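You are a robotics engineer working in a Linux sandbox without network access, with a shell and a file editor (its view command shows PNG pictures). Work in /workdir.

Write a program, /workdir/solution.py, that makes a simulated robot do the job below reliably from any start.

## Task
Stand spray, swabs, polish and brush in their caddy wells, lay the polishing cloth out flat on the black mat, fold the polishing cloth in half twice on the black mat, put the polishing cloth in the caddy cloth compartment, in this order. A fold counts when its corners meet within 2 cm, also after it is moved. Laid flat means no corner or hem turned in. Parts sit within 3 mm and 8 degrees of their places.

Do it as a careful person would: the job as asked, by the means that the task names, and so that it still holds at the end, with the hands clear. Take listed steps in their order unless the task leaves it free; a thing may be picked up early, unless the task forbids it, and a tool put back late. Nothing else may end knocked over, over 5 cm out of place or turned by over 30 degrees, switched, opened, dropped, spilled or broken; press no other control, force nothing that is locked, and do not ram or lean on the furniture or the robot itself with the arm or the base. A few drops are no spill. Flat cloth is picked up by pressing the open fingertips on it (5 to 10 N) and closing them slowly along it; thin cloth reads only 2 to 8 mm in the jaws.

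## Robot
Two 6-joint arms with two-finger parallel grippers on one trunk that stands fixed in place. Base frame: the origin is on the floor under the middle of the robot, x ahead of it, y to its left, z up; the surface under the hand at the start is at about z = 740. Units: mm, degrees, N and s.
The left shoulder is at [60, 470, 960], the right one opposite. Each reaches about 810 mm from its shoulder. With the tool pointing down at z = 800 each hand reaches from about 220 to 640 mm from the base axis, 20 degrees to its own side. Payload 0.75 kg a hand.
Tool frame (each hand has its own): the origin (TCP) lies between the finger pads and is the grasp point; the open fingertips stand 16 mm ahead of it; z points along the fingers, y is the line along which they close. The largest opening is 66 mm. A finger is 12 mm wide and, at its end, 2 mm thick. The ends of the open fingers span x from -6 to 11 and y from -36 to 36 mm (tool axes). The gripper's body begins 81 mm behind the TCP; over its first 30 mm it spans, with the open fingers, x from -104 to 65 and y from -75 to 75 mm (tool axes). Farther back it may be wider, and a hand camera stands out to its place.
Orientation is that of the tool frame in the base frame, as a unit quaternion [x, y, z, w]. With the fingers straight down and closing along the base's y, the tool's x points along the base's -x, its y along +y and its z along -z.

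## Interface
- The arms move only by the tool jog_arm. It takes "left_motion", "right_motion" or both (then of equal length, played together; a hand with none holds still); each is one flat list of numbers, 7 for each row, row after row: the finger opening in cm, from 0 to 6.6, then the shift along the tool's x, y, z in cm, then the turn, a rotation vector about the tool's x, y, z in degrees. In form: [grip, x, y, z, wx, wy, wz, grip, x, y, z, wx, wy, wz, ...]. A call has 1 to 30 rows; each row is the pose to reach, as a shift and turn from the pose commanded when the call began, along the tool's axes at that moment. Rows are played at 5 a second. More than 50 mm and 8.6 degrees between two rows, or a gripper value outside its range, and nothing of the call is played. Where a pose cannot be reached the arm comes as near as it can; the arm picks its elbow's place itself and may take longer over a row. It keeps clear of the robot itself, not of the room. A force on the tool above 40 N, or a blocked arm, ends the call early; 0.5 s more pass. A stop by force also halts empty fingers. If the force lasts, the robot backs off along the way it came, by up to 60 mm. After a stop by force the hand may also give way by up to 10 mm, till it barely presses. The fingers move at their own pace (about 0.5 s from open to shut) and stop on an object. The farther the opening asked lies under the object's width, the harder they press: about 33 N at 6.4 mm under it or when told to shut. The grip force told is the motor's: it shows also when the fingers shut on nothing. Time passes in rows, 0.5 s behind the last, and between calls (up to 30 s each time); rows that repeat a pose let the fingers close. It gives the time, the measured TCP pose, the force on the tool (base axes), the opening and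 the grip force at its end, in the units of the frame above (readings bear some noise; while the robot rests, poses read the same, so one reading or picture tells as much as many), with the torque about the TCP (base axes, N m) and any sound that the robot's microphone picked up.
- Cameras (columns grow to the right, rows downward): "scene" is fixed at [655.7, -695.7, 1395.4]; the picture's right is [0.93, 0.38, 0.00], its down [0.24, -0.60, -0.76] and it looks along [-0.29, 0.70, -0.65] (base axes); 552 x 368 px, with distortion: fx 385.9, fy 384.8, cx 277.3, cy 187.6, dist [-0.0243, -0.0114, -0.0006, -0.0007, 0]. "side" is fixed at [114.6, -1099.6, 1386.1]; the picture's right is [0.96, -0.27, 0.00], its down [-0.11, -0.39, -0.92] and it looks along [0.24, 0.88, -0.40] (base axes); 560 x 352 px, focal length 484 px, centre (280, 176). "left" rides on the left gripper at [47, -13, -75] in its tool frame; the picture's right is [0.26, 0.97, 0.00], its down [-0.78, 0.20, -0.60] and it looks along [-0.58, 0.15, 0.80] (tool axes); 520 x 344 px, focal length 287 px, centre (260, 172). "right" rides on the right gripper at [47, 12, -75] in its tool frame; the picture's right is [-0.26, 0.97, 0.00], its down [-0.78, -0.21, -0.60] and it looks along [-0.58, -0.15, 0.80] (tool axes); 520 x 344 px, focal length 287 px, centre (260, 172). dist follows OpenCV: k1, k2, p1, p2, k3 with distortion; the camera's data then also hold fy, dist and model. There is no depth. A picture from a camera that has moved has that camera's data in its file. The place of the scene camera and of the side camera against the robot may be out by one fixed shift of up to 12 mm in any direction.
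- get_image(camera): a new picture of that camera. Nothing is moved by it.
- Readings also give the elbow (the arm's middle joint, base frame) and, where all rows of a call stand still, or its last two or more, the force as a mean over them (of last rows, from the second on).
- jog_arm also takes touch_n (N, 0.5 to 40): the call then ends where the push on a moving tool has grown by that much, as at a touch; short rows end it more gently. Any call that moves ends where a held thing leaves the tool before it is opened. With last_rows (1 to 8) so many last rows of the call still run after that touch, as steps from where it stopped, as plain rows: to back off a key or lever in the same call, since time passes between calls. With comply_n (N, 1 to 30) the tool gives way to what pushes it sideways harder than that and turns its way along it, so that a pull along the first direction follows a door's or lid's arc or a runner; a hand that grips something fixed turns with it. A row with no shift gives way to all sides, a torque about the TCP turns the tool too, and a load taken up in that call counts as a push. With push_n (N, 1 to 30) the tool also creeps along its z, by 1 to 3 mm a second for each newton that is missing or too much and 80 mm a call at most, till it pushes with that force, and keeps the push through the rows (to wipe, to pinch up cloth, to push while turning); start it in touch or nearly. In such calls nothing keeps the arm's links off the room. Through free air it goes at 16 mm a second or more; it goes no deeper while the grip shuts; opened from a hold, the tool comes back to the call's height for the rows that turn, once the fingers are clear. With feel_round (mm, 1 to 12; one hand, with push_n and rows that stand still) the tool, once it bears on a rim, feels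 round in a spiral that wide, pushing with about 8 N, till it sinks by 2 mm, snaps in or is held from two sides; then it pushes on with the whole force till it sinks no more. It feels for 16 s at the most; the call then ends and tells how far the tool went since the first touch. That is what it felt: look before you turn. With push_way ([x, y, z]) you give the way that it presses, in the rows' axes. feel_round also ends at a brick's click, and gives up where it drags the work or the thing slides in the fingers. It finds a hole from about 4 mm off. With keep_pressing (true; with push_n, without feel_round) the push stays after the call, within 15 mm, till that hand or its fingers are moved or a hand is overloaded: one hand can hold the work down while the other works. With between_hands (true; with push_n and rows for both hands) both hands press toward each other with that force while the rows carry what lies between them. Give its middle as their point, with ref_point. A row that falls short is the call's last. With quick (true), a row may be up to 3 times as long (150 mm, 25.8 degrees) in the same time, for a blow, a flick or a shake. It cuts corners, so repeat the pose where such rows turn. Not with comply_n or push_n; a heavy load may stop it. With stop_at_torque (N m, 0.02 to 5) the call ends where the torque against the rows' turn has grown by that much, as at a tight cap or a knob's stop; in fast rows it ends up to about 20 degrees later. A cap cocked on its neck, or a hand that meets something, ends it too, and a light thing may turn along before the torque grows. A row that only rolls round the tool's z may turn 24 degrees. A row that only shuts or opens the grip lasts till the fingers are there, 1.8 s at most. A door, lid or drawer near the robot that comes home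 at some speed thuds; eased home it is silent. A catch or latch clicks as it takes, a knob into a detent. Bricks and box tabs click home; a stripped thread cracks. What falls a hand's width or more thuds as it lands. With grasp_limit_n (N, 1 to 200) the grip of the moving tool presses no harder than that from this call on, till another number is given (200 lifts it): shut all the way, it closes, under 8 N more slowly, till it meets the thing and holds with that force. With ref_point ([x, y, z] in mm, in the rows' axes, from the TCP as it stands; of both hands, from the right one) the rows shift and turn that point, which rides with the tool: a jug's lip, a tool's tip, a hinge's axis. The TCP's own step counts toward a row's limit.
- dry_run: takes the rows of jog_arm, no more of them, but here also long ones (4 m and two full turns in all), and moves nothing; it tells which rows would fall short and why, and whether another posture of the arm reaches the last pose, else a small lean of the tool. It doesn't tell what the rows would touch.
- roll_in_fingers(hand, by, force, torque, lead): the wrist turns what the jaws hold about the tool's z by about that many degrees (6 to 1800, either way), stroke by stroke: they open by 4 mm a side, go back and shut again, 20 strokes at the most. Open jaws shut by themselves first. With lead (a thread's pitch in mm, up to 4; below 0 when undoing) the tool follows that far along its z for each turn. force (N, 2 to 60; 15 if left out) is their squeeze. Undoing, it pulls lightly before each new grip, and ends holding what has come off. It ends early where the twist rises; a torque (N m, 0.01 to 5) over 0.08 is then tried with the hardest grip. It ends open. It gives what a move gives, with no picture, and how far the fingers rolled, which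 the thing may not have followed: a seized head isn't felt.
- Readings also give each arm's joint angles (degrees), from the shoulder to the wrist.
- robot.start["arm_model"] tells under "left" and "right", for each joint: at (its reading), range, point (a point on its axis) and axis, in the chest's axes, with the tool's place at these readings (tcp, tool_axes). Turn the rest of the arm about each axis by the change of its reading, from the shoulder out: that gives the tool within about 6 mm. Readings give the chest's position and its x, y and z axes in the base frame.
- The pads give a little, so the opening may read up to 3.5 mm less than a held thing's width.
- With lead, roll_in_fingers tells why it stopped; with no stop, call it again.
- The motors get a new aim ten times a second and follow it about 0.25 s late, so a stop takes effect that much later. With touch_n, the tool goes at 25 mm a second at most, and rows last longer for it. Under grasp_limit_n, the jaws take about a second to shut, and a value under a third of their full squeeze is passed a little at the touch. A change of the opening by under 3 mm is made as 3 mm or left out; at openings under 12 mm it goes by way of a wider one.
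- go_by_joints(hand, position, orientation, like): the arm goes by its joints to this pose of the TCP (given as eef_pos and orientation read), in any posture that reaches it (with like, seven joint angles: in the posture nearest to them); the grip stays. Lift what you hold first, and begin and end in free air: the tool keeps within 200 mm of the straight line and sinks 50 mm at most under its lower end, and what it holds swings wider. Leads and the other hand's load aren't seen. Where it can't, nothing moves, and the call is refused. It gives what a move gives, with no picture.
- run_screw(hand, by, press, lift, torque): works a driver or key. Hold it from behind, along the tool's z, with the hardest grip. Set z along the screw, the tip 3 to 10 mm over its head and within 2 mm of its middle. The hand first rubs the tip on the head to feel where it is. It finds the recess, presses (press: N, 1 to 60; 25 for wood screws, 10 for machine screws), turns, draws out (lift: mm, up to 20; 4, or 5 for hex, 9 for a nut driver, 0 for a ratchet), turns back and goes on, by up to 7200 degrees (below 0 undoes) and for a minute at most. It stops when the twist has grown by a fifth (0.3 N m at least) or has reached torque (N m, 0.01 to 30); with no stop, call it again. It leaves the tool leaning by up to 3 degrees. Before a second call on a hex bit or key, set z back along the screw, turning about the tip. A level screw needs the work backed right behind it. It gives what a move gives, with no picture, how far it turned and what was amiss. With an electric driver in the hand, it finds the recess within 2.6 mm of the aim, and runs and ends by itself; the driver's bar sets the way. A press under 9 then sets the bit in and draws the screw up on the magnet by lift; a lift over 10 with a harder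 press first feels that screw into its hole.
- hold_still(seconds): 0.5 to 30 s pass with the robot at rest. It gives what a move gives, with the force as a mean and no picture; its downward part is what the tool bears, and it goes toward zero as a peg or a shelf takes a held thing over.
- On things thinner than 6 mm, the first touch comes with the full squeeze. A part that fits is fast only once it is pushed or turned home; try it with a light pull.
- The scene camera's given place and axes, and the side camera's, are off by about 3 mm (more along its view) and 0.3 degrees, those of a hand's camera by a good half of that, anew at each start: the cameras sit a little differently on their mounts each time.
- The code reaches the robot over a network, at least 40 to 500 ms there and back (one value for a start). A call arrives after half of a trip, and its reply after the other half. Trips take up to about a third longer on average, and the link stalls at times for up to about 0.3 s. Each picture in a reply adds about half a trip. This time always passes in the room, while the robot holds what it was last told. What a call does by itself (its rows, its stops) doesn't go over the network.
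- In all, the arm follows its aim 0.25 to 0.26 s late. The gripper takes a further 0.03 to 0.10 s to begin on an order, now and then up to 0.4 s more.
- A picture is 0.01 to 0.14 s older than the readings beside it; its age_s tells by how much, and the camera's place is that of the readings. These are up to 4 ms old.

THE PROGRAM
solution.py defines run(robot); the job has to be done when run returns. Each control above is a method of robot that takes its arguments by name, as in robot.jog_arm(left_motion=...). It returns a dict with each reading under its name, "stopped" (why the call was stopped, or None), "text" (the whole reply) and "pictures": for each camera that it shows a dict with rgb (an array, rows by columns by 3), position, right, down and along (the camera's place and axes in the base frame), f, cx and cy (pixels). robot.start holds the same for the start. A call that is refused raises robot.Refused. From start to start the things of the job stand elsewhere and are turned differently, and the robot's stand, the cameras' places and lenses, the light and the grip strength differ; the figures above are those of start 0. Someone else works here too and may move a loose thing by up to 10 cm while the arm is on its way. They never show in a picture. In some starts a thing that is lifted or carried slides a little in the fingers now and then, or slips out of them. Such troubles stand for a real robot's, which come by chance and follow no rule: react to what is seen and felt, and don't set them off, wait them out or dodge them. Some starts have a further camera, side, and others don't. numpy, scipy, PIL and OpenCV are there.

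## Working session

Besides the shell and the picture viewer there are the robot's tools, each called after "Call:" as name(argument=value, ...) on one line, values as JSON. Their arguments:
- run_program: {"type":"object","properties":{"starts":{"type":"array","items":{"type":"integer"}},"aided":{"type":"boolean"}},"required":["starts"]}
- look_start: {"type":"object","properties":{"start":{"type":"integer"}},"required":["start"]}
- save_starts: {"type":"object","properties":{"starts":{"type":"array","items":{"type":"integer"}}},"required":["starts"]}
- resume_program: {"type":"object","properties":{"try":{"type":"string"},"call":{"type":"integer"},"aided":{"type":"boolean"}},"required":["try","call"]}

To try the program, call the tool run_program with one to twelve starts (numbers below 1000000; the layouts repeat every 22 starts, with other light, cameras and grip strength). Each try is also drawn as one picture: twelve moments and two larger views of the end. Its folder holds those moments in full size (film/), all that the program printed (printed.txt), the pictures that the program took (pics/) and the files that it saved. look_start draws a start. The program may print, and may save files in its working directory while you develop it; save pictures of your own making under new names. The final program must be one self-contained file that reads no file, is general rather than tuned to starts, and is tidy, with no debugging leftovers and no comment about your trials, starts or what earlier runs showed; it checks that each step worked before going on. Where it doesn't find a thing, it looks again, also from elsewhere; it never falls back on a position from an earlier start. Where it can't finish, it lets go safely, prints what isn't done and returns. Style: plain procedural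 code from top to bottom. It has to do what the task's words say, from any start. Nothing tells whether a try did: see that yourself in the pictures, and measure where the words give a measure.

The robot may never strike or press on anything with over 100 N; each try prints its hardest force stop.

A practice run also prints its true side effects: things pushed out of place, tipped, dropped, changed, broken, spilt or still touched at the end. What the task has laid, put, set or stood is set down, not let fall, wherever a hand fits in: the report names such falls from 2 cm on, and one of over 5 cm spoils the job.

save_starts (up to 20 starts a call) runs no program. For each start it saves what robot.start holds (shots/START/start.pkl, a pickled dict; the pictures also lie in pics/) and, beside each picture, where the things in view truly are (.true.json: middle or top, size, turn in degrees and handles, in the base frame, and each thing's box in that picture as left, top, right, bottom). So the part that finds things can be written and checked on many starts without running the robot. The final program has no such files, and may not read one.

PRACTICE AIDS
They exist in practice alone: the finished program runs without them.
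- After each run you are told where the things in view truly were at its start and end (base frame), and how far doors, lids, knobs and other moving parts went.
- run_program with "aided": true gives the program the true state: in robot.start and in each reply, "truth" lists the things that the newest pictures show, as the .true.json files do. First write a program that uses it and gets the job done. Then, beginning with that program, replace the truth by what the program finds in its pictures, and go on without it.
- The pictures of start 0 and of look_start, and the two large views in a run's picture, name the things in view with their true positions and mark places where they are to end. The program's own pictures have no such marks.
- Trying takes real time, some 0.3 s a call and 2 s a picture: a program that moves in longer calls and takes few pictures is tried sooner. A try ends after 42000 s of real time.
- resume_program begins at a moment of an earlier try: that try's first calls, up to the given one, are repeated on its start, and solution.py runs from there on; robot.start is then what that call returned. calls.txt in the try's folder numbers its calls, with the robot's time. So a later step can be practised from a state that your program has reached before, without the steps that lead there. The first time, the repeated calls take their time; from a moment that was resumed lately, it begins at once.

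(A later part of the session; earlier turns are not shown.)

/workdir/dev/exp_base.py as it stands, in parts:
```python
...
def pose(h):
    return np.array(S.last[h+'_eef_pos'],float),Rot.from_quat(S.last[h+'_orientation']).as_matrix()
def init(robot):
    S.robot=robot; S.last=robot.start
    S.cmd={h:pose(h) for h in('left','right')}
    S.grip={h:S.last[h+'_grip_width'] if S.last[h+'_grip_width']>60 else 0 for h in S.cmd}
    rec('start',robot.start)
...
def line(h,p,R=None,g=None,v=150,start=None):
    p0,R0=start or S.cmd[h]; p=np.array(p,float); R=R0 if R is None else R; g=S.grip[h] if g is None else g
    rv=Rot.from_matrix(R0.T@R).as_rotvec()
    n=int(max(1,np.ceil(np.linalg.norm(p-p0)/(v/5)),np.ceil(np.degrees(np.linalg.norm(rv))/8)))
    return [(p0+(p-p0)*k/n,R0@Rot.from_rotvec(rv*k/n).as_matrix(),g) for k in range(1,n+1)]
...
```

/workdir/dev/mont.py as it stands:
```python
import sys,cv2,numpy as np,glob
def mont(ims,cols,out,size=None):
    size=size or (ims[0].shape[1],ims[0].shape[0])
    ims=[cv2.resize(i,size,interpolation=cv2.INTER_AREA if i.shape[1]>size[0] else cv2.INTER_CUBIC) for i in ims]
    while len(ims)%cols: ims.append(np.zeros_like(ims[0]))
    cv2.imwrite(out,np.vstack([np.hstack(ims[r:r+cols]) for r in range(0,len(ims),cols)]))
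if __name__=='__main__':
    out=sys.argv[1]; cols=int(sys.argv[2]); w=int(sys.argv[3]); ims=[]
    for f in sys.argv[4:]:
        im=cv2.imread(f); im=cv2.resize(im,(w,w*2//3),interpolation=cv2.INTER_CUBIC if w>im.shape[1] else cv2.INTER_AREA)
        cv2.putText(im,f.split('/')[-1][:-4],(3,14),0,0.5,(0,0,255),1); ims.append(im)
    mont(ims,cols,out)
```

```bash
cd /workdir; ls runs; tail -qn1 runs/*/printed.txt
```

```text
003_start0
004_start22
005_start1
005_start12
005_start3
005_start5
49.38473105430603
118.06133532524109
161.27183961868286
185.84632420539856
163.08074617385864
142.148193359375
```

```bash
cd /workdir
cat > dev/kin.py <<'EOF'
import pickle,numpy as np,sys
from scipy.spatial.transform import Rotation as Rot
def fk(m,q,jac=False):
    R=np.eye(3); t=np.zeros(3); ax=[];pt=[]
    for i in (0,1,3,4,5,6):
        a=np.array(m['axis'][i]); a/=np.linalg.norm(a); p=np.array(m['point'][i])
        ax.append(R@a); pt.append(R@p+t)
        Q=Rot.from_rotvec(a*np.radians(q[i]-m['at'][i])).as_matrix()
        t=t+R@(p-Q@p); R=R@Q
    p=R@np.array(m['tcp'])+t; T=Rot.from_matrix(R@np.array(m['tool_axes']).T).as_matrix()
    J=np.array([np.r_[np.cross(a,p-o),a] for a,o in zip(ax,pt)]).T
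    return p+[0,0,960],T,J
if __name__=='__main__':
  np.set_printoptions(precision=2,suppress=True,linewidth=200)
  for run in ['005_start1','005_start12']:
    L=pickle.load(open(f'runs/{run}/log.pkl','rb')); M=L[0][1]['arm_model']
    for h in('left',):
        prev=None
        for tag,r,cmd in L:
            if tag not in('jog','hold'): continue
            q=np.array(r[h+'_joint angles']); p,R,J=fk(M[h],q)
            if prev is not None and np.abs(q-prev).max()<1 and tag=='jog': continue
            pm=np.array(r[h+'_eef_pos']); Rm=Rot.from_quat(r[h+'_orientation']).as_matrix()
            e=np.r_[cmd[h][0]-pm,Rot.from_matrix(cmd[h][1]@Rm.T).as_rotvec()]
            dq=np.degrees(np.linalg.solve(J,e))
            tau=J.T@np.r_[np.array(r[h+'_wrist_force'])/1000,r[h+'_ft_torque']]
            if prev is not None: print(tag,'fkerr',p-pm,'dq',dq,'tau',tau,'move',np.round((q-prev)[[0,1,3,4,5,6]]))
            prev=q
EOF
python3 dev/kin.py | head -42
```

```text
jog fkerr [ 0.33 -0.14 -0.12] dq [ 0.27  0.17 -0.86  0.73 -0.06 -0.66] tau [-0.3   1.35  3.87 -0.05  2.89  0.07] move [ 23.  19. -26.  -2. -14. -63.]
jog fkerr [-0.17 -0.18 -0.31] dq [-0.06 -0.51  0.56  0.62  0.07  0.46] tau [ 0.11  0.04 -2.75 -0.13 -1.99 -0.12] move [ -9. -19.  36.  -0.  20.  42.]
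jog fkerr [-0.16  0.17 -0.39] dq [ 0.   -0.32  0.33  0.62 -0.59 -0.44] tau [-0.52  1.85  3.84 -0.05  2.67  0.12] move [ 29.  18. -42.  -1.   3. -16.]
jog fkerr [0.15 0.33 0.13] dq [-0.55 -0.08  0.31  0.27  0.04  0.14] tau [ 0.41 -0.15 -2.47  0.21 -1.61 -0.13] move [-28. -34.  52.   4.  -2.  48.]
hold fkerr [ 0.05  0.39 -0.39] dq [-0.57 -0.07  0.3   0.2  -0.06  0.02] tau [ 0.3   0.   -2.44  0.09 -1.73 -0.11] move [0. 0. 0. 0. 0. 0.]
jog fkerr [-0.17  0.03 -0.36] dq [-0.14  0.52 -0.51  0.44 -0.14 -0.18] tau [-0.    0.43  2.4  -0.03  1.37 -0.15] move [ 12.  14. -21.  -3.  10.  20.]
jog fkerr [ 0.2  -0.15  0.31] dq [ 0.13 -0.84  0.88  1.16 -0.79 -1.42] tau [-0.52  0.1  -2.36 -0.15 -1.52  0.12] move [  3. -18.  34.   0. -45. -24.]
jog fkerr [0.28 0.17 0.56] dq [-0.13  0.57 -0.74 -0.24  0.38 -0.38] tau [0.32 0.81 2.95 0.27 1.69 0.11] move [-25.  13. -26.   0.  24. -36.]
jog fkerr [-0.01  0.09  0.39] dq [ 0.02 -0.84  0.68  0.52 -0.33 -0.21] tau [-0.46  0.03 -2.79 -0.21 -1.82 -0.08] move [  4.  -0.  11.   1. -15.  38.]
hold fkerr [ 0.2  -0.06  0.62] dq [ 0.02 -0.87  0.68  0.52 -0.29 -0.32] tau [-0.32  0.05 -2.66 -0.15 -1.73 -0.1 ] move [ 0.  0.  0.  0. -0.  0.]
jog fkerr [ 0.25  0.07 -0.02] dq [ 0.09  0.74 -0.91  0.71  0.06  0.03] tau [ 0.01  0.61  2.6  -0.11  1.69 -0.09] move [ 29.  16. -24.  -2.  15.   8.]
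jog fkerr [-0.23 -0.23  0.17] dq [-0.14 -0.33 -0.64  0.26 -0.   -0.89] tau [-0.2   1.92  1.76 -0.05  0.37  0.08] move [-25.  -4.   0.   0.   4. -52.]
jog fkerr [ 0.39  0.2  -0.04] dq [ 0.18 -1.17  0.89  0.17 -0.25  0.1 ] tau [-0.13 -0.02 -2.32 -0.1  -1.51 -0.09] move [  1.  -9.  26.  -0. -16.  13.]
jog fkerr [ 0.11  0.12 -0.18] dq [ 0.12  0.16 -1.2   0.5   0.95  0.14] tau [ 0.1   0.62  2.9   0.1   1.75 -0.13] move [ 21.   8. -15.  -2.  12.  28.]
hold fkerr [ 0.09  0.43 -0.02] dq [ 0.14  0.08 -0.94  0.49  0.78  0.04] tau [-0.31  0.31  2.63 -0.12  1.65 -0.12] move [ 0.  0. -0. -0.  0.  0.]
jog fkerr [-0.17 -0.03 -0.16] dq [-0.22 -0.21 -0.17  0.87 -0.43 -1.01] tau [ 0.06  1.56  3.77 -0.02  2.81  0.09] move [ 14.  21. -37.   1.   7. -18.]
jog fkerr [-0.28  0.08  0.13] dq [-0.1  -1.48  0.91  0.56 -0.36  0.37] tau [ 0.27 -0.54 -3.7   0.05 -2.82 -0.1 ] move [-7. -7. 16. -0.  2.  5.]
jog fkerr [0.18 0.37 0.35] dq [ 0.03 -1.23  0.7   0.36  0.07 -0.41] tau [-0.19  0.14 -2.52 -0.11 -2.1   0.12] move [-22.  -3.   7.  -4.  10. -18.]
jog fkerr [ 0.08 -0.03  0.48] dq [ 0.03 -0.98 -0.47  0.65 -0.23  0.36] tau [ 0.2   1.76  1.41  0.11  0.26 -0.11] move [17. -3. -4.  4. -9. 47.]
hold fkerr [0.14 0.33 0.01] dq [-0.04 -0.98 -0.27  0.73 -0.2   0.28] tau [-0.02  1.64  1.44 -0.07  0.33 -0.15] move [ 0.  0. -0.  0. -0.  0.]
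jog fkerr [-0.08  0.04 -0.03] dq [ 0.03 -1.69  1.32  1.06 -0.86 -0.76] tau [-0.49  0.22 -2.99 -0.22 -2.39  0.1 ] move [  3.  -3.   7.   2. -10.  -1.]
jog fkerr [ 0.22  0.28 -0.47] dq [ 0.28 -0.22  0.34  0.3  -0.58 -0.48] tau [-0.23  1.41  3.59 -0.15  2.66  0.09] move [-29.  16. -24.   2.   4. -77.]
jog fkerr [ 0.13 -0.41  0.39] dq [-0.32 -1.29  1.23  0.66 -0.08 -0.56] tau [ 0.01 -0.68 -2.75  0.06 -2.18  0.13] move [ -1.   0.   2.   5.  20. -11.]
jog fkerr [0.49 0.22 0.18] dq [ 0.13 -1.02  0.58  0.32 -0.41  0.42] tau [ 0.05 -0.44 -3.26 -0.01 -2.12 -0.1 ] move [ 19. -26.  32.  -6. -25.  49.]
hold fkerr [ 0.25  0.13 -0.12] dq [ 0.18 -0.93  0.4   0.48 -0.26  0.33] tau [-0.36  0.06 -2.89 -0.2  -2.03 -0.1 ] move [ 0.  0.  0. -0.  0.  0.]
jog fkerr [ 0.27  0.   -0.28] dq [-0.48  0.27 -0.26  0.66 -0.04 -0.77] tau [0.41 0.64 2.97 0.16 1.82 0.11] move [ -1.   1.  -8.   2.  14. -23.]
jog fkerr [ 0.3   0.36 -0.25] dq [-0.28  0.24 -0.76  0.98 -0.12 -0.13] tau [-0.35  0.92  3.26 -0.12  2.56 -0.12] move [ 16.  20. -24.  -2.  -6.  26.]
jog fkerr [-0.07  0.   -0.09] dq [-0.03 -0.04  0.11  0.02  0.4  -0.26] tau [ 0.41 -0.33 -2.18  0.44 -1.25  0.08] move [-44. -55.  60.   1.  -3.  14.]
hold fkerr [-0.2  -0.27  0.25] dq [ 0.06 -0.03  0.12 -0.01  0.27 -0.17] tau [ 0.24 -0.23 -2.09  0.28 -1.23  0.12] move [ 0. -0.  0.  0.  0. -0.]
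hold fkerr [-0.08  0.15  0.25] dq [ 0.06 -0.03  0.12 -0.01  0.27 -0.17] tau [ 0.45 -0.09 -2.02  0.41 -1.31  0.1 ] move [-0.  0.  0.  0.  0.  0.]
hold fkerr [-0.08  0.05  0.35] dq [ 0.08 -0.03  0.1  -0.01  0.29 -0.14] tau [ 0.16 -0.07 -1.87  0.14 -1.28  0.07] move [0. 0. 0. 0. 0. 0.]
hold fkerr [-0.08  0.05  0.35] dq [ 0.08 -0.03  0.1  -0.01  0.29 -0.14] tau [ 0.15  0.17 -1.32  0.19 -1.06  0.12] move [0. 0. 0. 0. 0. 0.]
hold fkerr [-0.08  0.05  0.35] dq [ 0.08 -0.03  0.1  -0.01  0.29 -0.14] tau [ 0.47 -0.09 -1.75  0.44 -1.11  0.12] move [0. 0. 0. 0. 0. 0.]
jog fkerr [0.35 0.52 0.38] dq [-0.15  0.3  -0.44  0.03 -0.3  -0.41] tau [0.4  1.39 3.97 0.14 2.98 0.06] move [ -3.  15. -21.  -1. -16. -90.]
jog fkerr [ 0.15  0.04 -0.15] dq [-0.06 -0.58  0.28 -0.27  0.65  0.62] tau [ 0.12 -0.06 -2.64 -0.06 -1.88 -0.06] move [ -9. -19.  36.   0.  19.  42.]
jog fkerr [ 0.68 -0.06 -0.36] dq [-0.11  0.16 -0.31  0.44 -0.23 -0.25] tau [0.13 1.28 3.71 0.15 2.87 0.09] move [ 29.  18. -41.  -1.   3. -17.]
jog fkerr [-0.24  0.04 -0.21] dq [-0.44 -0.76  0.55 -0.16  0.34  0.45] tau [ 0.03  0.3  -2.14 -0.07 -1.69 -0.1 ] move [-28. -32.  51.   4.  -2.  47.]
hold fkerr [-0.29  0.21  0.1 ] dq [-0.43 -0.77  0.5  -0.21  0.3   0.48] tau [ 0.06 -0.06 -2.62 -0.01 -1.82 -0.07] move [ 0. -0.  0.  0.  0.  0.]
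jog fkerr [ 0.14 -0.02  0.05] dq [ 0.06  0.73 -0.73 -0.2   0.44  0.26] tau [-0.3   0.46  2.72 -0.13  1.51 -0.11] move [ 12.  13. -21.  -2.  10.  20.]
jog fkerr [0.22 0.2  0.08] dq [ 0.12 -0.43  0.48  0.59 -0.21 -0.88] tau [-0.16  0.12 -2.26 -0.04 -1.43  0.06] move [  3. -18.  34.   0. -45. -24.]
jog fkerr [-0.14  0.05 -0.35] dq [-0.02  0.91 -1.43 -0.48  0.75 -0.21] tau [0.19 0.33 2.66 0.18 1.68 0.11] move [-25.  13. -26.   0.  25. -36.]
jog fkerr [0.18 0.09 0.39] dq [ 0.45 -0.44  0.26 -0.59 -0.14  0.82] tau [-0.03 -0.14 -2.65 -0.14 -1.61 -0.13] move [  4.  -0.  11.   2. -15.  38.]Exception ignored on flushing sys.stdout:
BrokenPipeError: [Errno 32] Broken pipe
```

```bash
cd /workdir; python3 -c "
import pickle,cv2,numpy as np
L=pickle.load(open('runs/005_start1/log.pkl','rb'))
P=[r['pictures']['left'] for t,r,c in L if t=='pic_left']
ims=[]
med=np.median([p['rgb'] for p in P[:22]],axis=0).astype(np.uint8)
for im,t in zip([np.percentile([p['rgb'] for p in P[:22]],80,axis=0).astype(np.uint8),P[-6]['rgb'],P[-4]['rgb'],P[-1]['rgb']],['66','40','24','0']):
    im=cv2.resize((255*(im[:,:,::-1]/255)**0.6).astype(np.uint8),None,fx=1.7,fy=1.7,interpolation=cv2.INTER_CUBIC)
    for x in range(0,520,50): cv2.line(im,(int(x*1.7),0),(int(x*1.7),600),(0,255,255),1); cv2.putText(im,str(x),(int(x*1.7)+2,12),0,0.45,(0,0,255),1)
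    for y in range(0,344,50): cv2.line(im,(0,int(y*1.7)),(900,int(y*1.7)),(0,255,255),1); cv2.putText(im,str(y),(2,int(y*1.7)-2),0,0.45,(0,0,255),1)
    ims.append(im)
cv2.imwrite('view/m.png',np.vstack([np.hstack(ims[:2]),np.hstack(ims[2:])]))
for run in ['005_start1','005_start3']:
  L=pickle.load(open(f'runs/{run}/log.pkl','rb'))
  from scipy.spatial.transform import Rotation as Rot
  last=None;n=0
  for t,r,c in L:
    if 'left_eef_pos' in r: last=r
    if t.startswith('pic_') and t!='pic_scene':
        n+=1
        if n%12: continue
        h=t[4:];p=r['pictures'][h]; R=Rot.from_quat(last[h+'_orientation']).as_matrix()
        print(h,np.round(R.T@(p['position']-last[h+'_eef_pos']),1),np.round(R.T@p['right'],3),np.round(R.T@p['along'],3),p['age_s'])
"
```

```text
left [ 46.8 -13.1 -75.8] [ 0.257  0.966 -0.001] [-0.577  0.154  0.802] 0.115
right [ 49.   13.7 -75.5] [-0.257  0.967  0.002] [-0.577 -0.154  0.802] 0.11
right [ 48.7  13.3 -75.6] [-0.257  0.966 -0.001] [-0.577 -0.153  0.802] 0.103
right [ 48.2  13.3 -75.4] [-0.256  0.967  0.   ] [-0.577 -0.153  0.802] 0.115
left [ 46.9 -12.9 -76.2] [ 0.257  0.967 -0.001] [-0.576  0.154  0.803] 0.054
right [ 48.7  13.2 -75.5] [-0.258  0.966 -0.   ] [-0.577 -0.154  0.802] 0.052
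right [ 48.3  13.3 -75.6] [-0.257  0.966 -0.001] [-0.577 -0.153  0.802] 0.053
right [ 48.1  13.  -75.6] [-0.255  0.967 -0.001] [-0.577 -0.152  0.803] 0.039
```

View /workdir/view/m.png

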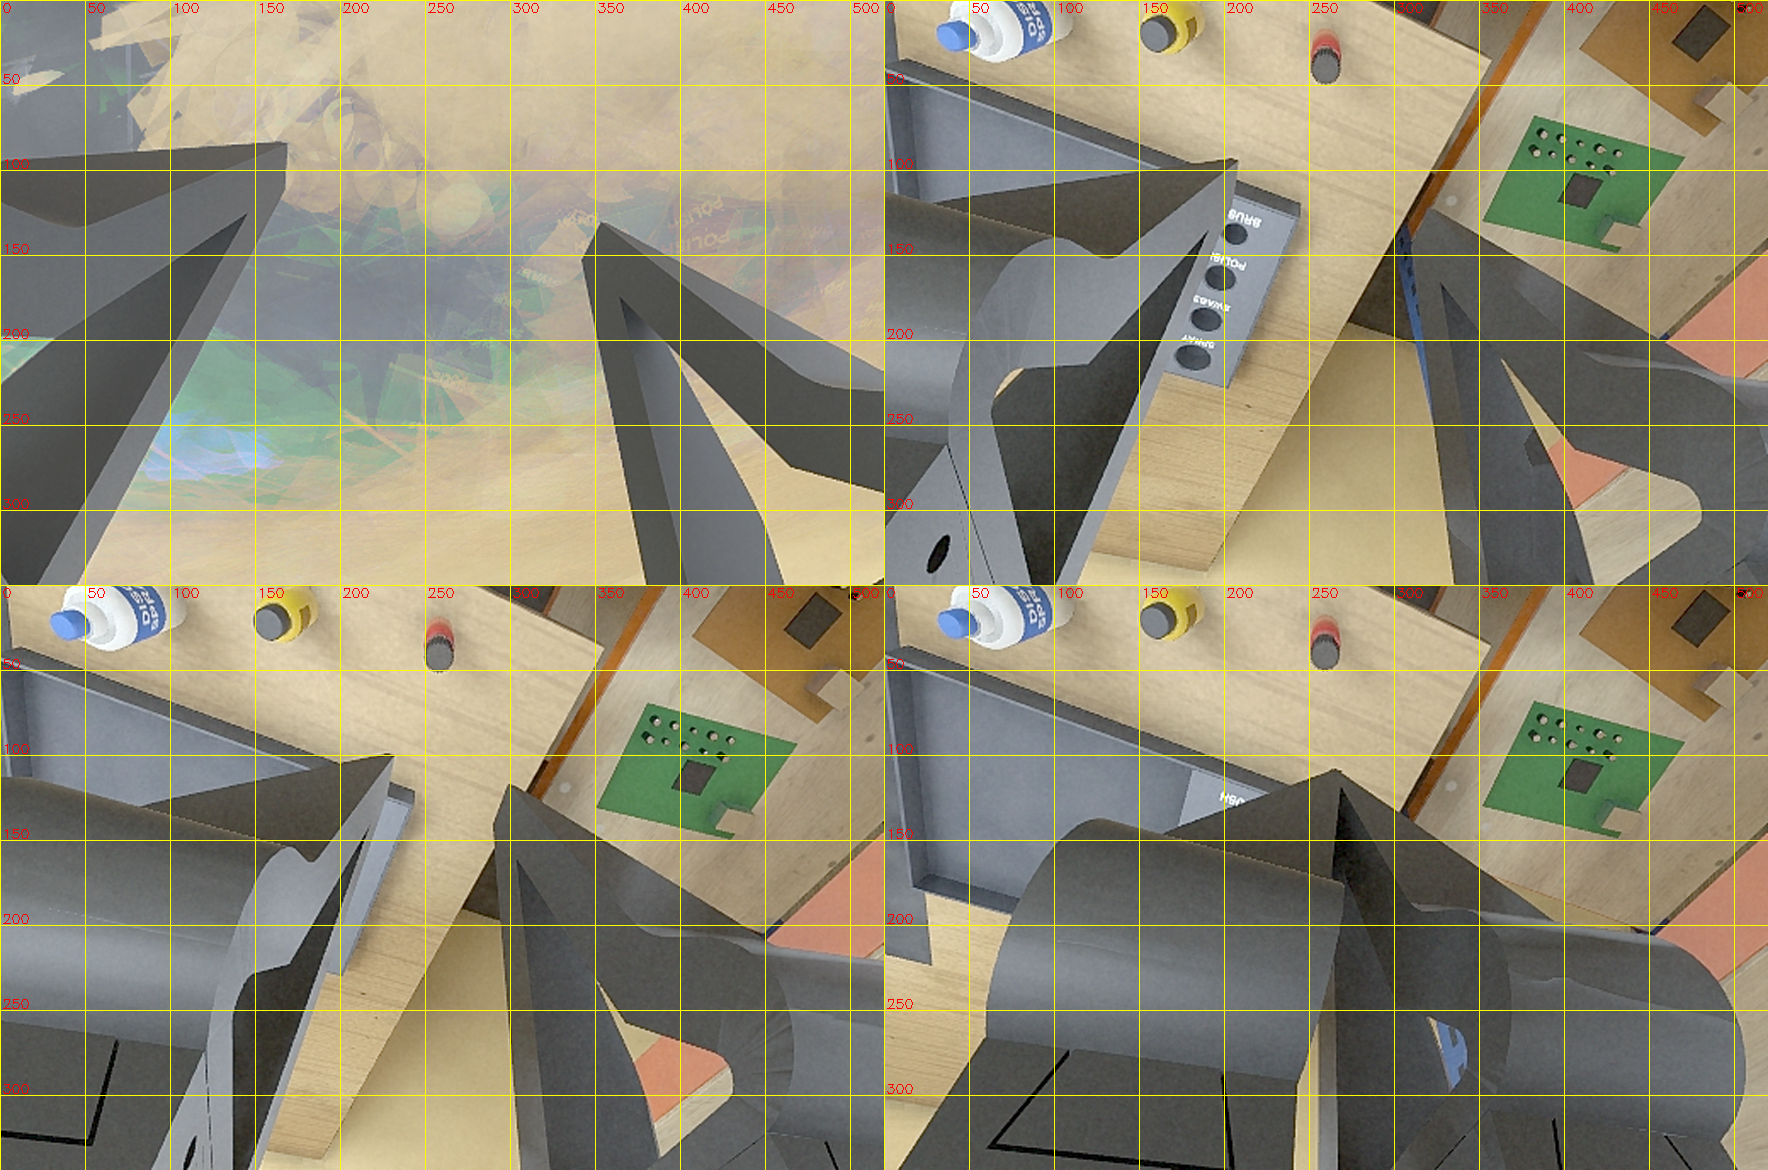

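```bash
cd /workdir; cat > dev/vis0.py <<'EOF'
import numpy as np, cv2
from scipy.spatial.transform import Rotation as Rot
from scipy.ndimage import map_coordinates
TABLE=740.
def rot(v): return Rot.from_rotvec(v).as_matrix()
def fingers(hand,g,shape=(344,520)):
    a=np.array([263-1.45*g,107-.36*g]); b=np.array([263+1.4*g,107+.35*g])
    P=[np.array([a+[8,-8],[0,np.interp(g,[40,66],[104,84])],[0,344],[56+(66-g)*2.9,344],a+[9,30]]),
       np.array([b+[0,-9],[520,np.interp(g,[0,66],[190,208])],[520,344],[371-(66-g)*1.9,344],b+[-19,20]])]
    m=np.ones(shape,np.uint8)
    for p in P: cv2.fillPoly(m,[np.round(p).astype(np.int32)],0)
    return (m if hand=='left' else m[:,::-1]).astype(bool)
def camera(p,free=None):
    R=Rot.from_matrix(np.array([p['right'],p['down'],p['along']]).T).as_matrix()
    im=p['rgb'].astype(np.float32)
    c=dict(p=np.array(p['position'],float),R=R,f=np.array([p['f'],p.get('fy',p['f'])]),c=np.array([p['cx'],p['cy']])-.5,dist=np.array(p.get('dist',[0]*5),float),rgb=im)
    c['free']=np.ones(im.shape[:2],bool) if free is None else free
    return c
def project(c,P):
    q=(np.asarray(P,float)-c['p'])@c['R']; z=np.maximum(q[...,2],1); x=q[...,0]/z; y=q[...,1]/z
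    k1,k2,p1,p2,k3=c['dist']; r=np.minimum(x*x+y*y,1.5); s=1+r*(k1+r*(k2+r*k3))
    return np.stack([x*s+2*p1*x*y+p2*(r+2*x*x),y*s+p1*(r+2*y*y)+2*p2*x*y],-1)*c['f']+c['c']
def look(im,uv,order=1):
    return map_coordinates(im,[uv[...,1],uv[...,0]],order=order,mode='constant',cval=0)
def place(pose,xy,z):
    c,s=np.cos(pose[2]),np.sin(pose[2]); xy=np.asarray(xy,float)
    return np.stack([pose[0]+c*xy[...,0]-s*xy[...,1],pose[1]+s*xy[...,0]+c*xy[...,1],np.broadcast_to(z,xy.shape[:-1])],-1)
def local(pose,p):
    c,s=np.cos(pose[2]),np.sin(pose[2]); d=np.asarray(p)[...,:2]-pose[:2]
    return np.stack([c*d[...,0]+s*d[...,1],c*d[...,1]-s*d[...,0]],-1)
def rect(hx,hy,step):
    P=[];N=[]
    for n,h,l in (((1,0),hx,hy),((-1,0),hx,hy),((0,1),hy,hx),((0,-1),hy,hx)):
        n=np.array(n,float)
        for s in np.linspace(-l+6,l-6,int(2*l/step)): P.append(n*h+s*n[::-1]); N.append(n)
    return np.array(P),np.array(N)
WELLS=np.array([[76,100,16.5],[26,100,14],[-24,100,13],[-74,100,10]],float)
def edge_model(c):
    # xy,normal,z,body(0 mat,1 caddy),kind
    P,N=rect(235,198,10); M=[np.c_[P,N,np.full(len(P),TABLE),np.zeros((len(P),2))]]
    P,N=rect(102,142,7); z=np.where(((local(c['caddy'],c['p'])-P)*N).sum(1)>0,TABLE,TABLE+26)
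    M.append(np.c_[P,N,z,np.ones(len(P)),np.zeros(len(P))])
    t=np.arange(20)*np.pi/10; N=np.c_[np.cos(t),np.sin(t)]
    for i,w in enumerate(WELLS): M.append(np.c_[w[:2]+N*w[2],N,np.full(20,TABLE+26),np.ones(20),np.full(20,1+i)])
    return np.vstack(M)
def world(M,mat,caddy,off=0):
    xy=M[:,:2]+off*M[:,2:4]
    return np.where(M[:,5:6]==0,place(mat,xy,M[:,4]),place(caddy,xy,M[:,4]))
def normals(c,M):
    uv=project(c,world(M,c['mat'],c['caddy'])); T=M.copy(); T[:,:2]+=np.c_[-M[:,3],M[:,2]]
    t=project(c,world(T,c['mat'],c['caddy']))-uv; n=np.c_[t[:,1],-t[:,0]]; n/=np.linalg.norm(n,axis=1)[:,None]+1e-9
    o=project(c,world(M,c['mat'],c['caddy'],1))-uv
    return uv,n*np.sign((n*o).sum(1))[:,None]
def feats(c):
    im=c['rgb']; s=im.sum(2)+30
    c['warm']=im[...,0]-im[...,2]; c['lum']=im.mean(2); c['sat']=(im.max(2)-im.min(2))/s*3
    c['blue']=(im[...,2]-im[...,0])/s*3
def measure(c,M,L):
    uv,n=normals(c,M); s=np.arange(-L-3,L+3.01,.5); U=uv[:,None]+n[:,None]*s[None,:,None]
    well=M[:,6]>0; mat=M[:,5]==0
    F=np.where(well[:,None],2*look(c['lum'],U),np.where(mat[:,None],look(c['rgb'][...,0],U),look(c['warm'],U)))
    ok=look(c['free'].astype(np.float32),U)>.99; sat=look(c['sat'],U); blue=look(c['blue'],U)
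    G=F[:,8:-4]-F[:,4:-8]
    good=ok[:,:-12]&ok[:,12:]&(sat[:,:-12]<.35)&np.where(well[:,None],sat[:,12:]<.35,blue[:,10:-2]<-.15)
    G=np.where(good,G,0); sc=np.minimum(G,50+.2*G)*(1-.5*(s[6:-6]/L)**2)
    pk=(G>=np.roll(G,1,1))&(G>=np.roll(G,-1,1)); sc=sc*pk; sc[:,0]=sc[:,-1]=0
    k=np.clip(sc.argmax(1),1,G.shape[1]-2); i=np.arange(len(M)); a,b,d=G[i,k-1],G[i,k],G[i,k+1]
    keep=(sc[i,k]>15)&(a>0)&(d>0)
    off=s[6:-6][k]+.5*np.clip((a-d)/(2*(a-2*b+d)-1e-6),-.5,.5)
    return M[keep],(uv+n*off[:,None])[keep],n[keep]
def moved(c,x,piv):
    Q=rot(x[:3]); d=dict(c); d['R']=Q@c['R']; d['p']=piv+Q@(c['p']-piv)+x[3:6]; return d
def coarse(c,M,piv,span=7):
    uv,n=normals(c,M); P=world(M,c['mat'],c['caddy'])
    W=cv2.GaussianBlur(np.clip(c['sat'],.2,.5)/.3,(0,0),2); Lm=cv2.GaussianBlur(np.log(c['lum']+10),(0,0),2)
    k=(np.abs(uv-c['c'])<c['c']+60).all(1); k&=np.arange(len(k))%2==0; P,n,well=P[k],n[k],M[k,6]>0
    g=np.radians(np.arange(-span,span+.1,1.)); X=np.array(np.meshgrid(g,g,g)).reshape(3,-1).T
    Q=rot(X); Pq=np.einsum('kji,nj->kni',Q,P-piv)+piv; U=project(c,Pq); a,b=U-3*n,U+3*n
    fr=c['free'].astype(np.float32); ok=look(fr,a,0)*look(fr,b,0)
    sc=np.where(well,np.clip(look(Lm,b)-look(Lm,a),-1,1),look(W,b)-look(W,a))
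    S=(ok*(sc-.1)).sum(1)-np.degrees(np.linalg.norm(X,axis=1))*.2
    return np.r_[X[S.argmax()],0,0,0]
def gauss(f,x,prior,x0,it=4,scale=1.):
    for _ in range(it):
        r=f(x); J=np.array([(f(x+np.eye(len(x))[i]*prior[i]*.01)-r)/.01 for i in range(len(x))]).T
        w=1/(1+(r/scale)**2)
        H=J.T@(J*w[:,None])+np.eye(len(x)); x=x-prior*np.linalg.solve(H,J.T@(w*r)+(x-x0)/prior)
    return x,f(x),np.linalg.inv(H)*np.outer(prior,prior)
EOF
cat > dev/cal1.py <<'EOF'
import sys,pickle; sys.path.insert(0,'dev')
from vis0 import *; import vis0
from mont import mont
np.set_printoptions(precision=2,suppress=True,linewidth=200)
H=cv2.getPerspectiveTransform(np.float32([[717,167],[461,900],[398,72],[173,833]]),np.float32([[-102,142],[102,142],[-99,59],[102,59]]))
w=cv2.perspectiveTransform(np.float32([[[344,776],[402,601],[460,425],[517,249]]]),H)[0]; print(w); vis0.WELLS[:,:2]=w
out={};ims=[]
for run in ['003_start0','005_start1','005_start3','005_start5','005_start12']:
    L=pickle.load(open(f'runs/{run}/log.pkl','rb')); T={t['name']:t for t in L[0][1]['truth']}
    mat=np.r_[T['black mat']['top'][:2],np.radians(T['black mat']['yaw']+90)]; cad=np.r_[T['disc care caddy']['centre'][:2],mat[2]]
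    D=[]
    for t,r,cmd in L:
        if 'left_eef_pos' in r: last=r
        if t in('pic_left','pic_right'):
            h=t[4:]
            if last[h+'_grip_width']<60: continue
            c=camera(r['pictures'][h],fingers(h,66)); feats(c); c['mat']=mat;c['caddy']=cad; piv=np.array(last[h+'_eef_pos']); M=edge_model(c)
            x=coarse(c,M,piv); pr=np.r_[[.06]*3,[8]*3]
            for Ls in (10,5,3):
                m,uv,n=measure(moved(c,x,piv),M,Ls); P=world(m,mat,cad)
                x,res,C=gauss(lambda x:((project(moved(c,x,piv),P)-uv)*n).sum(1),x,pr,np.zeros(6),scale=Ls/4)
            D.append(dict(h=h,cam={k:c[k] for k in('p','R','f','c','dist')},m=m,uv=uv,n=n,x=x,r={k:v for k,v in last.items() if k not in('pictures','truth','text')}))
            if run in('005_start1',): 
                print(h,piv,np.degrees(x[:3]),x[3:],len(m),np.median(np.abs(res)).round(2),np.sqrt(np.diag(C))[3:])
                im=c['rgb'][...,::-1].astype(np.uint8).copy(); im[~c['free']]//=2
                for p in project(moved(c,x,piv),world(M,mat,cad)): cv2.circle(im,tuple(int(v) for v in np.clip(p+.5,-9,999)),1,(0,0,255),-1)
                for p in uv: cv2.circle(im,tuple(int(v+.5) for v in p),1,(0,255,0),-1)
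                ims.append(im)
    out[run]=dict(D=D,mat=mat,cad=cad,model=L[0][1]['arm_model'])
pickle.dump(out,open('dev/cal.pkl','wb')); mont(ims[::4][:9],3,'view/m.png')
EOF
time python3 dev/cal1.py
```

```text
[[ 74.87  99.14]
 [ 24.34  99.57]
 [-23.61  99.89]
 [-68.85  99.95]]
left [510.7  98.9 962.2] [-0.82  1.51  3.05] [-0.27  2.69  0.27] 54 0.06 [5.98 3.51 3.22]
left [369.1 290.  935.4] [0.98 0.01 3.3 ] [-2.18 -0.42  2.31] 72 0.13 [0.57 1.32 0.65]
left [330.5  18.2 988.9] [-0.03  0.97  3.14] [-0.32  3.22  2.05] 61 0.14 [2.61 1.85 2.41]
left [312.7 303.6 982.9] [0.84 0.52 2.8 ] [-2.65 -0.07  3.86] 176 0.21 [0.67 1.53 0.73]
left [330.7 214.9 998. ] [0.68 0.19 2.76] [-3.33  0.85  3.4 ] 182 0.19 [0.86 1.4  1.19]
left [305.  210.5 944.7] [-0.28  1.23  3.22] [-2.72  0.71  1.03] 135 0.15 [0.54 1.13 0.97]
left [437.3 315.9 987.4] [-0.28  0.81  3.02] [-1.5   1.26  1.85] 172 0.25 [0.78 0.9  0.65]
left [419.6 288.8 932.7] [-0.09  1.7   3.23] [-0.29 -1.59  4.42] 143 0.23 [0.91 1.16 1.11]
left [324.9  89.  929.3] [0.17 0.71 3.19] [-3.23  1.16  3.05] 156 0.14 [0.62 0.48 1.68]
left [448.7 242.  956.8] [-0.01  0.86  3.03] [-1.03  2.1   2.06] 170 0.29 [0.65 0.56 0.46]
left [378.8 275.4 899.5] [0.21 0.66 3.27] [-1.1   0.13  2.05] 118 0.18 [0.4  0.88 0.36]
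left [315.5 148.8 913.4] [ 0.95 -0.21  3.34] [-2.88 -1.05 -0.95] 176 0.25 [0.49 0.51 0.96]
left [283.3 -26.6 920.2] [0.09 0.75 3.3 ] [-1.21  1.81  1.19] 45 0.07 [1.76 5.92 4.9 ]
left [306.1  66.5 903.4] [-0.08  0.05  3.03] [-1.    3.54 -0.03] 46 0.09 [3.52 0.97 2.81]
left [397.5 235.9 912.5] [ 0.84 -0.39  2.99] [-1.3   0.34  2.33] 109 0.2 [0.56 1.07 0.49]
left [333.4  98.6 946.6] [0.25 0.44 3.16] [-2.72  1.39  3.2 ] 188 0.16 [0.73 0.56 1.36]
left [313.   81.  933.7] [0.41 0.79 3.24] [-3.39  1.02  2.78] 157 0.14 [0.68 0.48 1.58]
left [539.8 207.2 913.6] [-0.15  0.9   3.25] [-1.83  1.95  0.45] 82 0.06 [0.92 0.78 4.21]
left [467.4 238.3 913.9] [0.94 0.17 2.91] [-2.11  1.9   2.15] 31 0.05 [1.14 1.07 0.8 ]
left [353.2 167.5 962.1] [0.26 0.44 3.26] [-2.84  0.71  0.59] 148 0.21 [0.57 0.49 0.64]
left [347.  179.9 997.3] [0.34 0.34 3.09] [-2.21  2.3   1.49] 85 0.16 [0.99 0.53 1.44]
left [326.1   9.8 957.4] [0.05 0.94 3.18] [-0.84  2.55  1.66] 108 0.13 [0.67 1.1  0.84]
right [343.7 -31.4 921.2] [-3.48 -3.49 -0.06] [ 5.51  1.81 -4.74] 181 0.3 [0.96 0.85 1.53]
right [ 328.7 -130.2  928.8] [-3.84 -3.41  0.84] [ 7.13 -1.61 -3.97] 242 0.33 [0.66 0.49 0.69]
right [ 324.2 -148.5  941.9] [-4.23 -3.67  0.64] [ 7.53 -2.99 -4.42] 145 0.22 [0.72 0.97 0.88]
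right [ 337.6 -175.7  958.8] [-4.84 -3.97  0.1 ] [ 8.68 -3.33  0.07] 54 0.06 [2.51 2.43 3.23]
right [ 340.  -134.5  938. ] [-5.36 -3.53  0.38] [ 7.37 -0.6  -2.22] 108 0.22 [1.16 5.01 2.81]
right [436.3 -77.1 935.7] [-4.66 -3.1  -1.11] [ 4.12 -1.49 -2.69] 130 0.19 [1.65 0.83 0.68]
right [ 494.5 -201.2  968.8] [-5.58 -1.94 -1.37] [ 0.45 -2.77  1.34] 37 0.03 [7.6  3.85 7.18]
right [ 303.8 -226.5 1018.6] [-3.42 -3.02 -0.05] [ 8.59  1.3  -0.1 ] 230 0.16 [1.34 0.96 1.68]
right [ 358.8 -164.   955.1] [-4.99 -3.26  0.22] [ 1.1  -2.75  2.78] 66 0.07 [7.85 3.57 6.97]
right [ 308.  -162.   896.9] [-3.66 -2.73  1.54] [ 7.38  0.65 -2.54] 250 0.26 [0.43 0.4  0.67]
right [ 516.1 -107.9  941.5] [-4.06 -2.15  0.07] [ 2.93  3.36 -1.85] 154 0.16 [2.15 0.86 2.22]
right [ 281.5 -241.   922.7] [-4.59 -2.82  1.32] [ 9.62 -2.63 -1.96] 83 0.12 [0.97 0.91 2.95]
right [ 342.1 -109.7  988.5] [-3.01 -3.05  0.56] [ 5.24  1.2  -1.27] 278 0.34 [1.25 0.93 1.32]
right [ 319.6 -150.   959.5] [-3.92 -3.04  0.76] [ 7.01 -1.66 -4.55] 170 0.19 [0.84 0.8  1.08]
right [412.3 -61.7 927.2] [-3.78 -2.72  0.34] [ 5.94  1.17 -1.91] 157 0.22 [2.77 0.89 1.41]
right [333.3 -14.2 923.7] [-3.85 -4.25 -0.68] [ 5.92 -1.78 -3.26] 130 0.25 [1.18 0.82 1.63]
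right [ 451.4 -252.3  948.5] [-5.33 -1.55  0.27] [ 4.38 -2.16 -1.46] 66 0.06 [5.35 1.18 6.06]
right [ 355.5 -287.2  985.3] [-5.43 -1.22  0.41] [ 8.5  -5.07 -5.52] 72 0.18 [2.71 1.36 4.49]
right [ 392.  -270.6  969.5] [-5.18 -1.07  0.6 ] [ 0.49 -3.54  0.71] 61 0.07 [7.82 1.63 7.72]
right [ 304.7 -116.3 1003.3] [-5.47 -4.21 -0.73] [ 6.77  0.07 -1.74] 60 0.14 [2.17 5.89 2.16]
right [345.8 -88.  949.5] [-4.26 -2.88  0.36] [ 6.69 -1.96 -3.7 ] 168 0.28 [1.53 1.12 1.22]
right [ 344.3 -125.6  891.9] [-3.89 -1.39  2.5 ] [ 1.79  0.02 -5.96] 197 0.28 [1.2  1.44 1.38]
real	0m36.895s
user	0m34.967s
sys	0m1.369s
```

View /workdir/view/m.png

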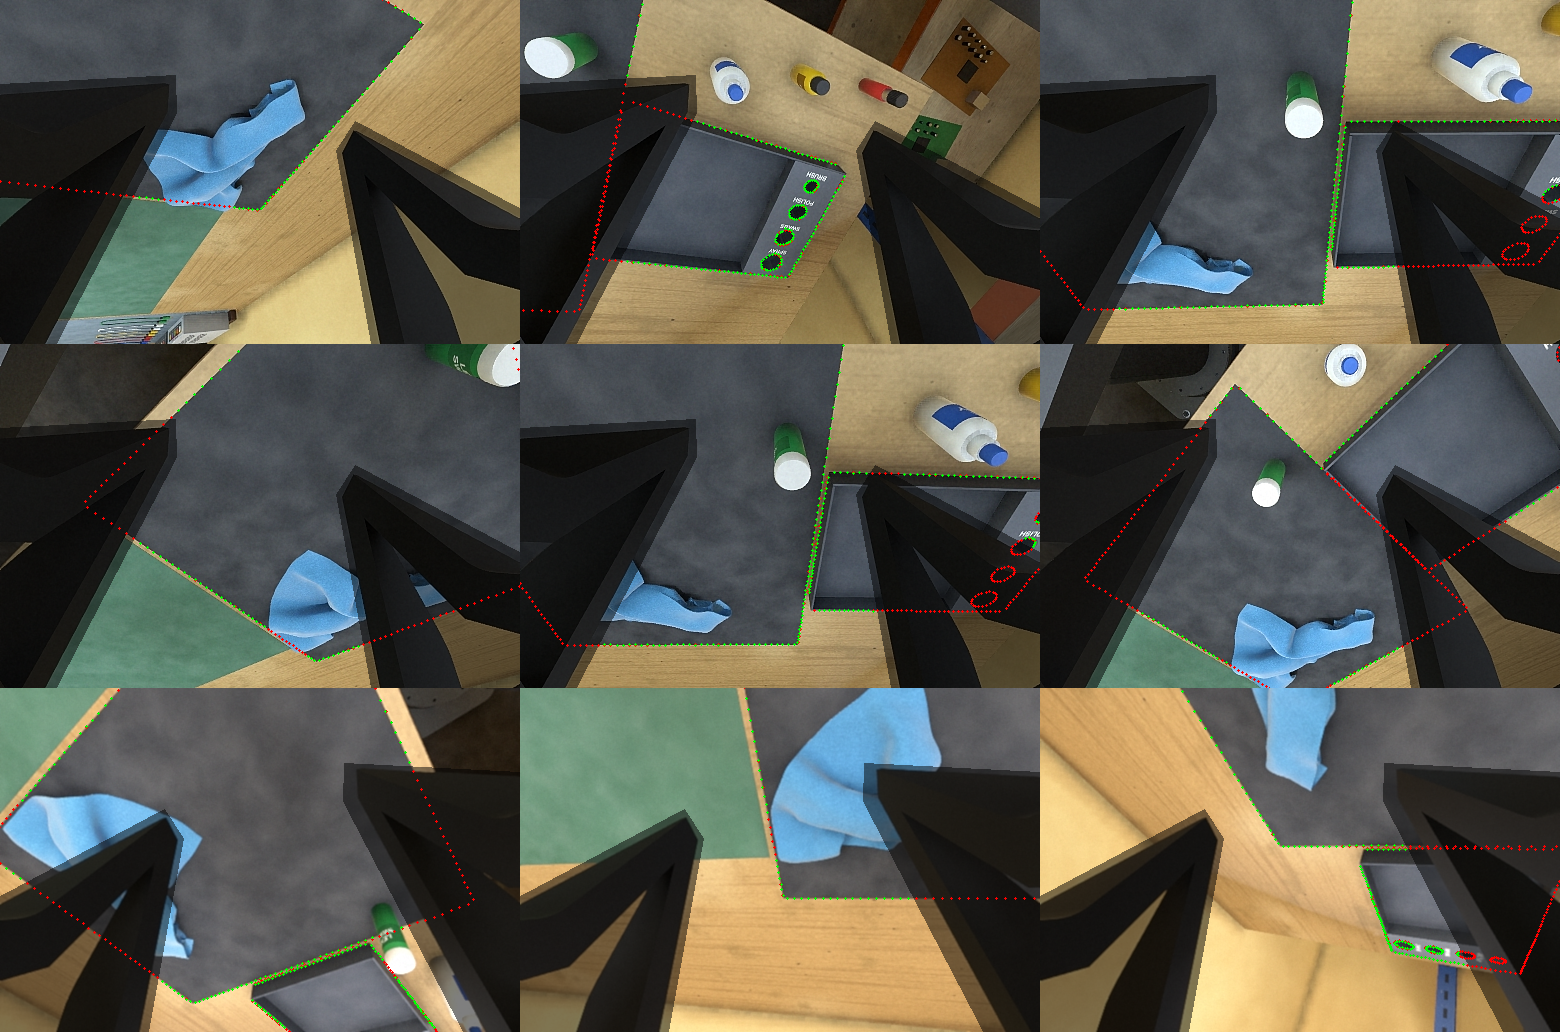

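```bash
cd /workdir; cat > dev/cal2.py <<'EOF'
import sys,pickle; sys.path.insert(0,'dev')
from vis0 import *; import vis0
from kin import fk
from scipy.optimize import least_squares
np.set_printoptions(precision=2,suppress=True,linewidth=220)
out=pickle.load(open('dev/cal.pkl','rb'))
W0=np.array([[74.87,99.14,16.5],[24.34,99.57,14],[-23.61,99.89,13],[-68.85,99.95,10]])
def geo(m,g):
    m=m.copy()
    for i in range(4):
        k=m[:,6]==i+1; m[k,:2]+=g[3*i:3*i+2]+m[k,2:4]*g[3*i+2]
    k=(m[:,5]==0); m[k,:2]+=m[k,2:4]*g[12]; m[k,4]+=g[15]
    k=(m[:,5]==1)&(m[:,6]==0); m[k,:2]+=m[k,2:4]*np.where(m[k,4:5]>750,g[13],g[14])
    return m
def gn(f,blocks,x,pr,it=5):
    for _ in range(it):
        H=np.eye(len(x)); b=x/pr
        for i,idx in enumerate(blocks):
            r=f(x,i); J=[]
            for j in idx:
                y=x.copy(); y[j]+=pr[j]*.01; J.append((f(y,i)-r)/.01)
            J=np.array(J).T; w=1/(1+(r/(.5 if _>1 else 2))**2)/.5**2/3
            H[np.ix_(idx,idx)]+=J.T@(J*w[:,None]); b[idx]+=J.T@(w*r)
        x=x-pr*np.linalg.solve(H,b)
    return x,np.linalg.inv(H)*np.outer(pr,pr)
res={}
for run,o in out.items():
    D=[d for d in o['D'] if len(d['m'])>25]
    for d in D:
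        h=d['h'];r=d['r']; p,R,J=fk(o['model'][h],r[h+'_joint angles']); d['J']=J; d['piv']=np.array(r[h+'_eef_pos']); d['Rt']=R
    # params: geo16, mat3,cad3, per hand: dq6, cam6 ; per image: dq6 + small 6
    n0=22+24; x=np.zeros(n0+6*len(D)); pr=np.r_[[1.]*12,.5,.5,.5,.5,.5,.5,.008,.5,.5,.008,np.tile(np.r_[[.04]*6,[.005]*3,[2]*3],2),np.tile([.008]*6,len(D))]
    def f(x,i):
        d=D[i]; k=22+12*(d['h']=='right'); e=d['J']@(x[k:k+6]+x[n0+6*i:n0+6*i+6]); c=dict(d['cam']); c['p']=c['p']+d['Rt']@x[k+9:k+12]; c['R']=rot(d['Rt']@x[k+6:k+9])@c['R']
        c=moved(c,np.r_[e[3:],e[:3]],d['piv'])
        return ((project(c,world(geo(d['m'],x[:16]),o['mat']+x[16:19],o['cad']+x[19:22]))-d['uv'])*d['n']).sum(1)
    blocks=[np.r_[0:22,22+12*(d['h']=='right')+np.arange(12),n0+6*i+np.arange(6)] for i,d in enumerate(D)]
    x,C=gn(f,blocks,x,pr)
    print(run,'wells',(W0+x[:12].reshape(4,3)).ravel(),'edges',x[12:16],'mat',x[16:19]*[1,1,57],x[19:22]*[1,1,57],'rms',np.median([np.median(np.abs(f(x,i))) for i in range(len(D))]))
    for k,h in((22,'left'),(34,'right')):
        E=np.array([x[n0+6*i:n0+6*i+6] for i,d in enumerate(D) if d['h']==h]); Et=np.array([d['J']@x[n0+6*i:n0+6*i+6] for i,d in enumerate(D) if d['h']==h])
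        print('  ',h,'dq',np.degrees(x[k:k+6]),'cam',np.degrees(x[k+6:k+9]),x[k+9:k+12],'resid q',np.degrees(E.std(0)),'tcp',Et.std(0)*[1,1,1,57,57,57])
    res[run]=(D,x,C)
pickle.dump(res,open('dev/cal2.pkl','wb'))
EOF
time python3 dev/cal2.py
```

```text
003_start0 wells [ 73.7   99.93  16.55  23.67  99.98  13.58 -24.27  99.97  12.59 -69.2  100.01   9.6 ] edges [ 0.32  0.33 -1.03  0.22] mat [-0.    0.01 -0.06] [-0.06 -0.01  0.02] rms 0.11313576320338285
   left dq [ 0.29  0.12 -0.32 -0.74  0.77  1.  ] cam [ 0.17  0.1  -0.01] [-0.94 -0.1  -0.23] resid q [0.05 0.07 0.09 0.08 0.13 0.08] tcp [0.32 0.4  0.74 0.1  0.08 0.06]
   right dq [ 1.15  0.49 -0.82 -3.58  0.21  1.13] cam [0.01 0.03 0.02] [-0.13 -0.13  0.  ] resid q [0.02 0.08 0.05 0.05 0.09 0.07] tcp [0.48 0.22 0.58 0.02 0.06 0.08]
005_start1 wells [ 73.33  99.24  16.4   23.37  99.4   13.54 -24.37  99.36  12.62 -69.17  99.33   9.65] edges [ 0.85 -0.42 -0.86 -1.35] mat [-0.15 -0.54 -0.01] [-0.17  0.15 -0.01] rms 0.11001006213221418
   left dq [-0.4   0.06 -0.48  0.63  1.06  2.61] cam [-0.1   0.02 -0.04] [ 0.7  -0.52  0.57] resid q [0.08 0.11 0.1  0.13 0.14 0.12] tcp [0.81 0.45 0.85 0.11 0.1  0.08]
   right dq [ 1.56  1.12 -1.19 -5.47  1.41  2.65] cam [-0.09  0.04  0.05] [-2.18 -1.95 -0.23] resid q [0.09 0.09 0.13 0.09 0.13 0.11] tcp [0.51 0.6  0.95 0.11 0.08 0.07]
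005_start3 wells [ 73.33  99.15  16.33  23.56  99.18  13.45 -24.28  99.14  12.51 -69.01  99.14   9.57] edges [ 0.21 -0.43 -0.82 -0.52] mat [ 0.53 -0.59 -0.52] [-0.05  0.6  -0.51] rms 0.08603523251623182
   left dq [ 0.93 -0.47  0.93 -1.68 -2.23  2.09] cam [-0.12 -0.05 -0.01] [ 1.66 -1.41  0.65] resid q [0.08 0.15 0.11 0.07 0.08 0.09] tcp [0.39 0.65 0.88 0.07 0.07 0.07]
   right dq [ 0.34 -0.31  0.66 -0.75 -1.2   1.88] cam [-0.08 -0.06  0.05] [ 0.3  -1.09 -1.69] resid q [0.08 0.11 0.1  0.09 0.11 0.11] tcp [0.44 0.52 0.62 0.08 0.06 0.07]
005_start5 wells [ 73.61  99.29  16.35  23.71  99.38  13.46 -24.15  99.32  12.52 -68.96  99.23   9.5 ] edges [ 0.32 -0.23 -0.56 -0.52] mat [ 0.63 -0.44  0.24] [-0.37  0.18  0.29] rms 0.10363518898221433
   left dq [-1.83 -0.89  0.53  4.54 -0.09 -1.91] cam [0.11 0.12 0.02] [0.03 1.05 1.73] resid q [0.09 0.15 0.12 0.15 0.12 0.11] tcp [1.12 0.58 1.04 0.13 0.13 0.08]
   right dq [ 0.47 -0.71  1.09 -0.18 -2.84  0.55] cam [ 0.05 -0.05 -0.01] [1.03 1.67 1.32] resid q [0.1  0.09 0.12 0.1  0.09 0.13] tcp [0.4  0.95 0.69 0.11 0.1  0.1 ]
005_start12 wells [ 73.55  99.44  16.27  23.5   99.47  13.35 -24.3   99.42  12.39 -69.27  99.51   9.4 ] edges [ 0.18 -0.28 -0.88  0.05] mat [ 0.17 -0.04 -0.05] [-0.04 -0.11 -0.06] rms 0.11871168653068113
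   left dq [ 0.37 -0.11  0.36 -0.77 -0.75 -1.55] cam [-0.13 -0.06  0.03] [ 1.19 -0.78  1.32] resid q [0.06 0.08 0.09 0.06 0.06 0.1 ] tcp [0.45 0.3  0.58 0.09 0.06 0.07]
   right dq [ 0.33  0.31 -0.05 -1.14 -0.06 -2.72] cam [ 0.09  0.11 -0.05] [-1.96 -0.24  0.39] resid q [0.07 0.08 0.08 0.08 0.06 0.09] tcp [0.51 0.51 0.46 0.06 0.06 0.05]
real	0m7.981s
user	0m8.344s
sys	0m0.137s
```

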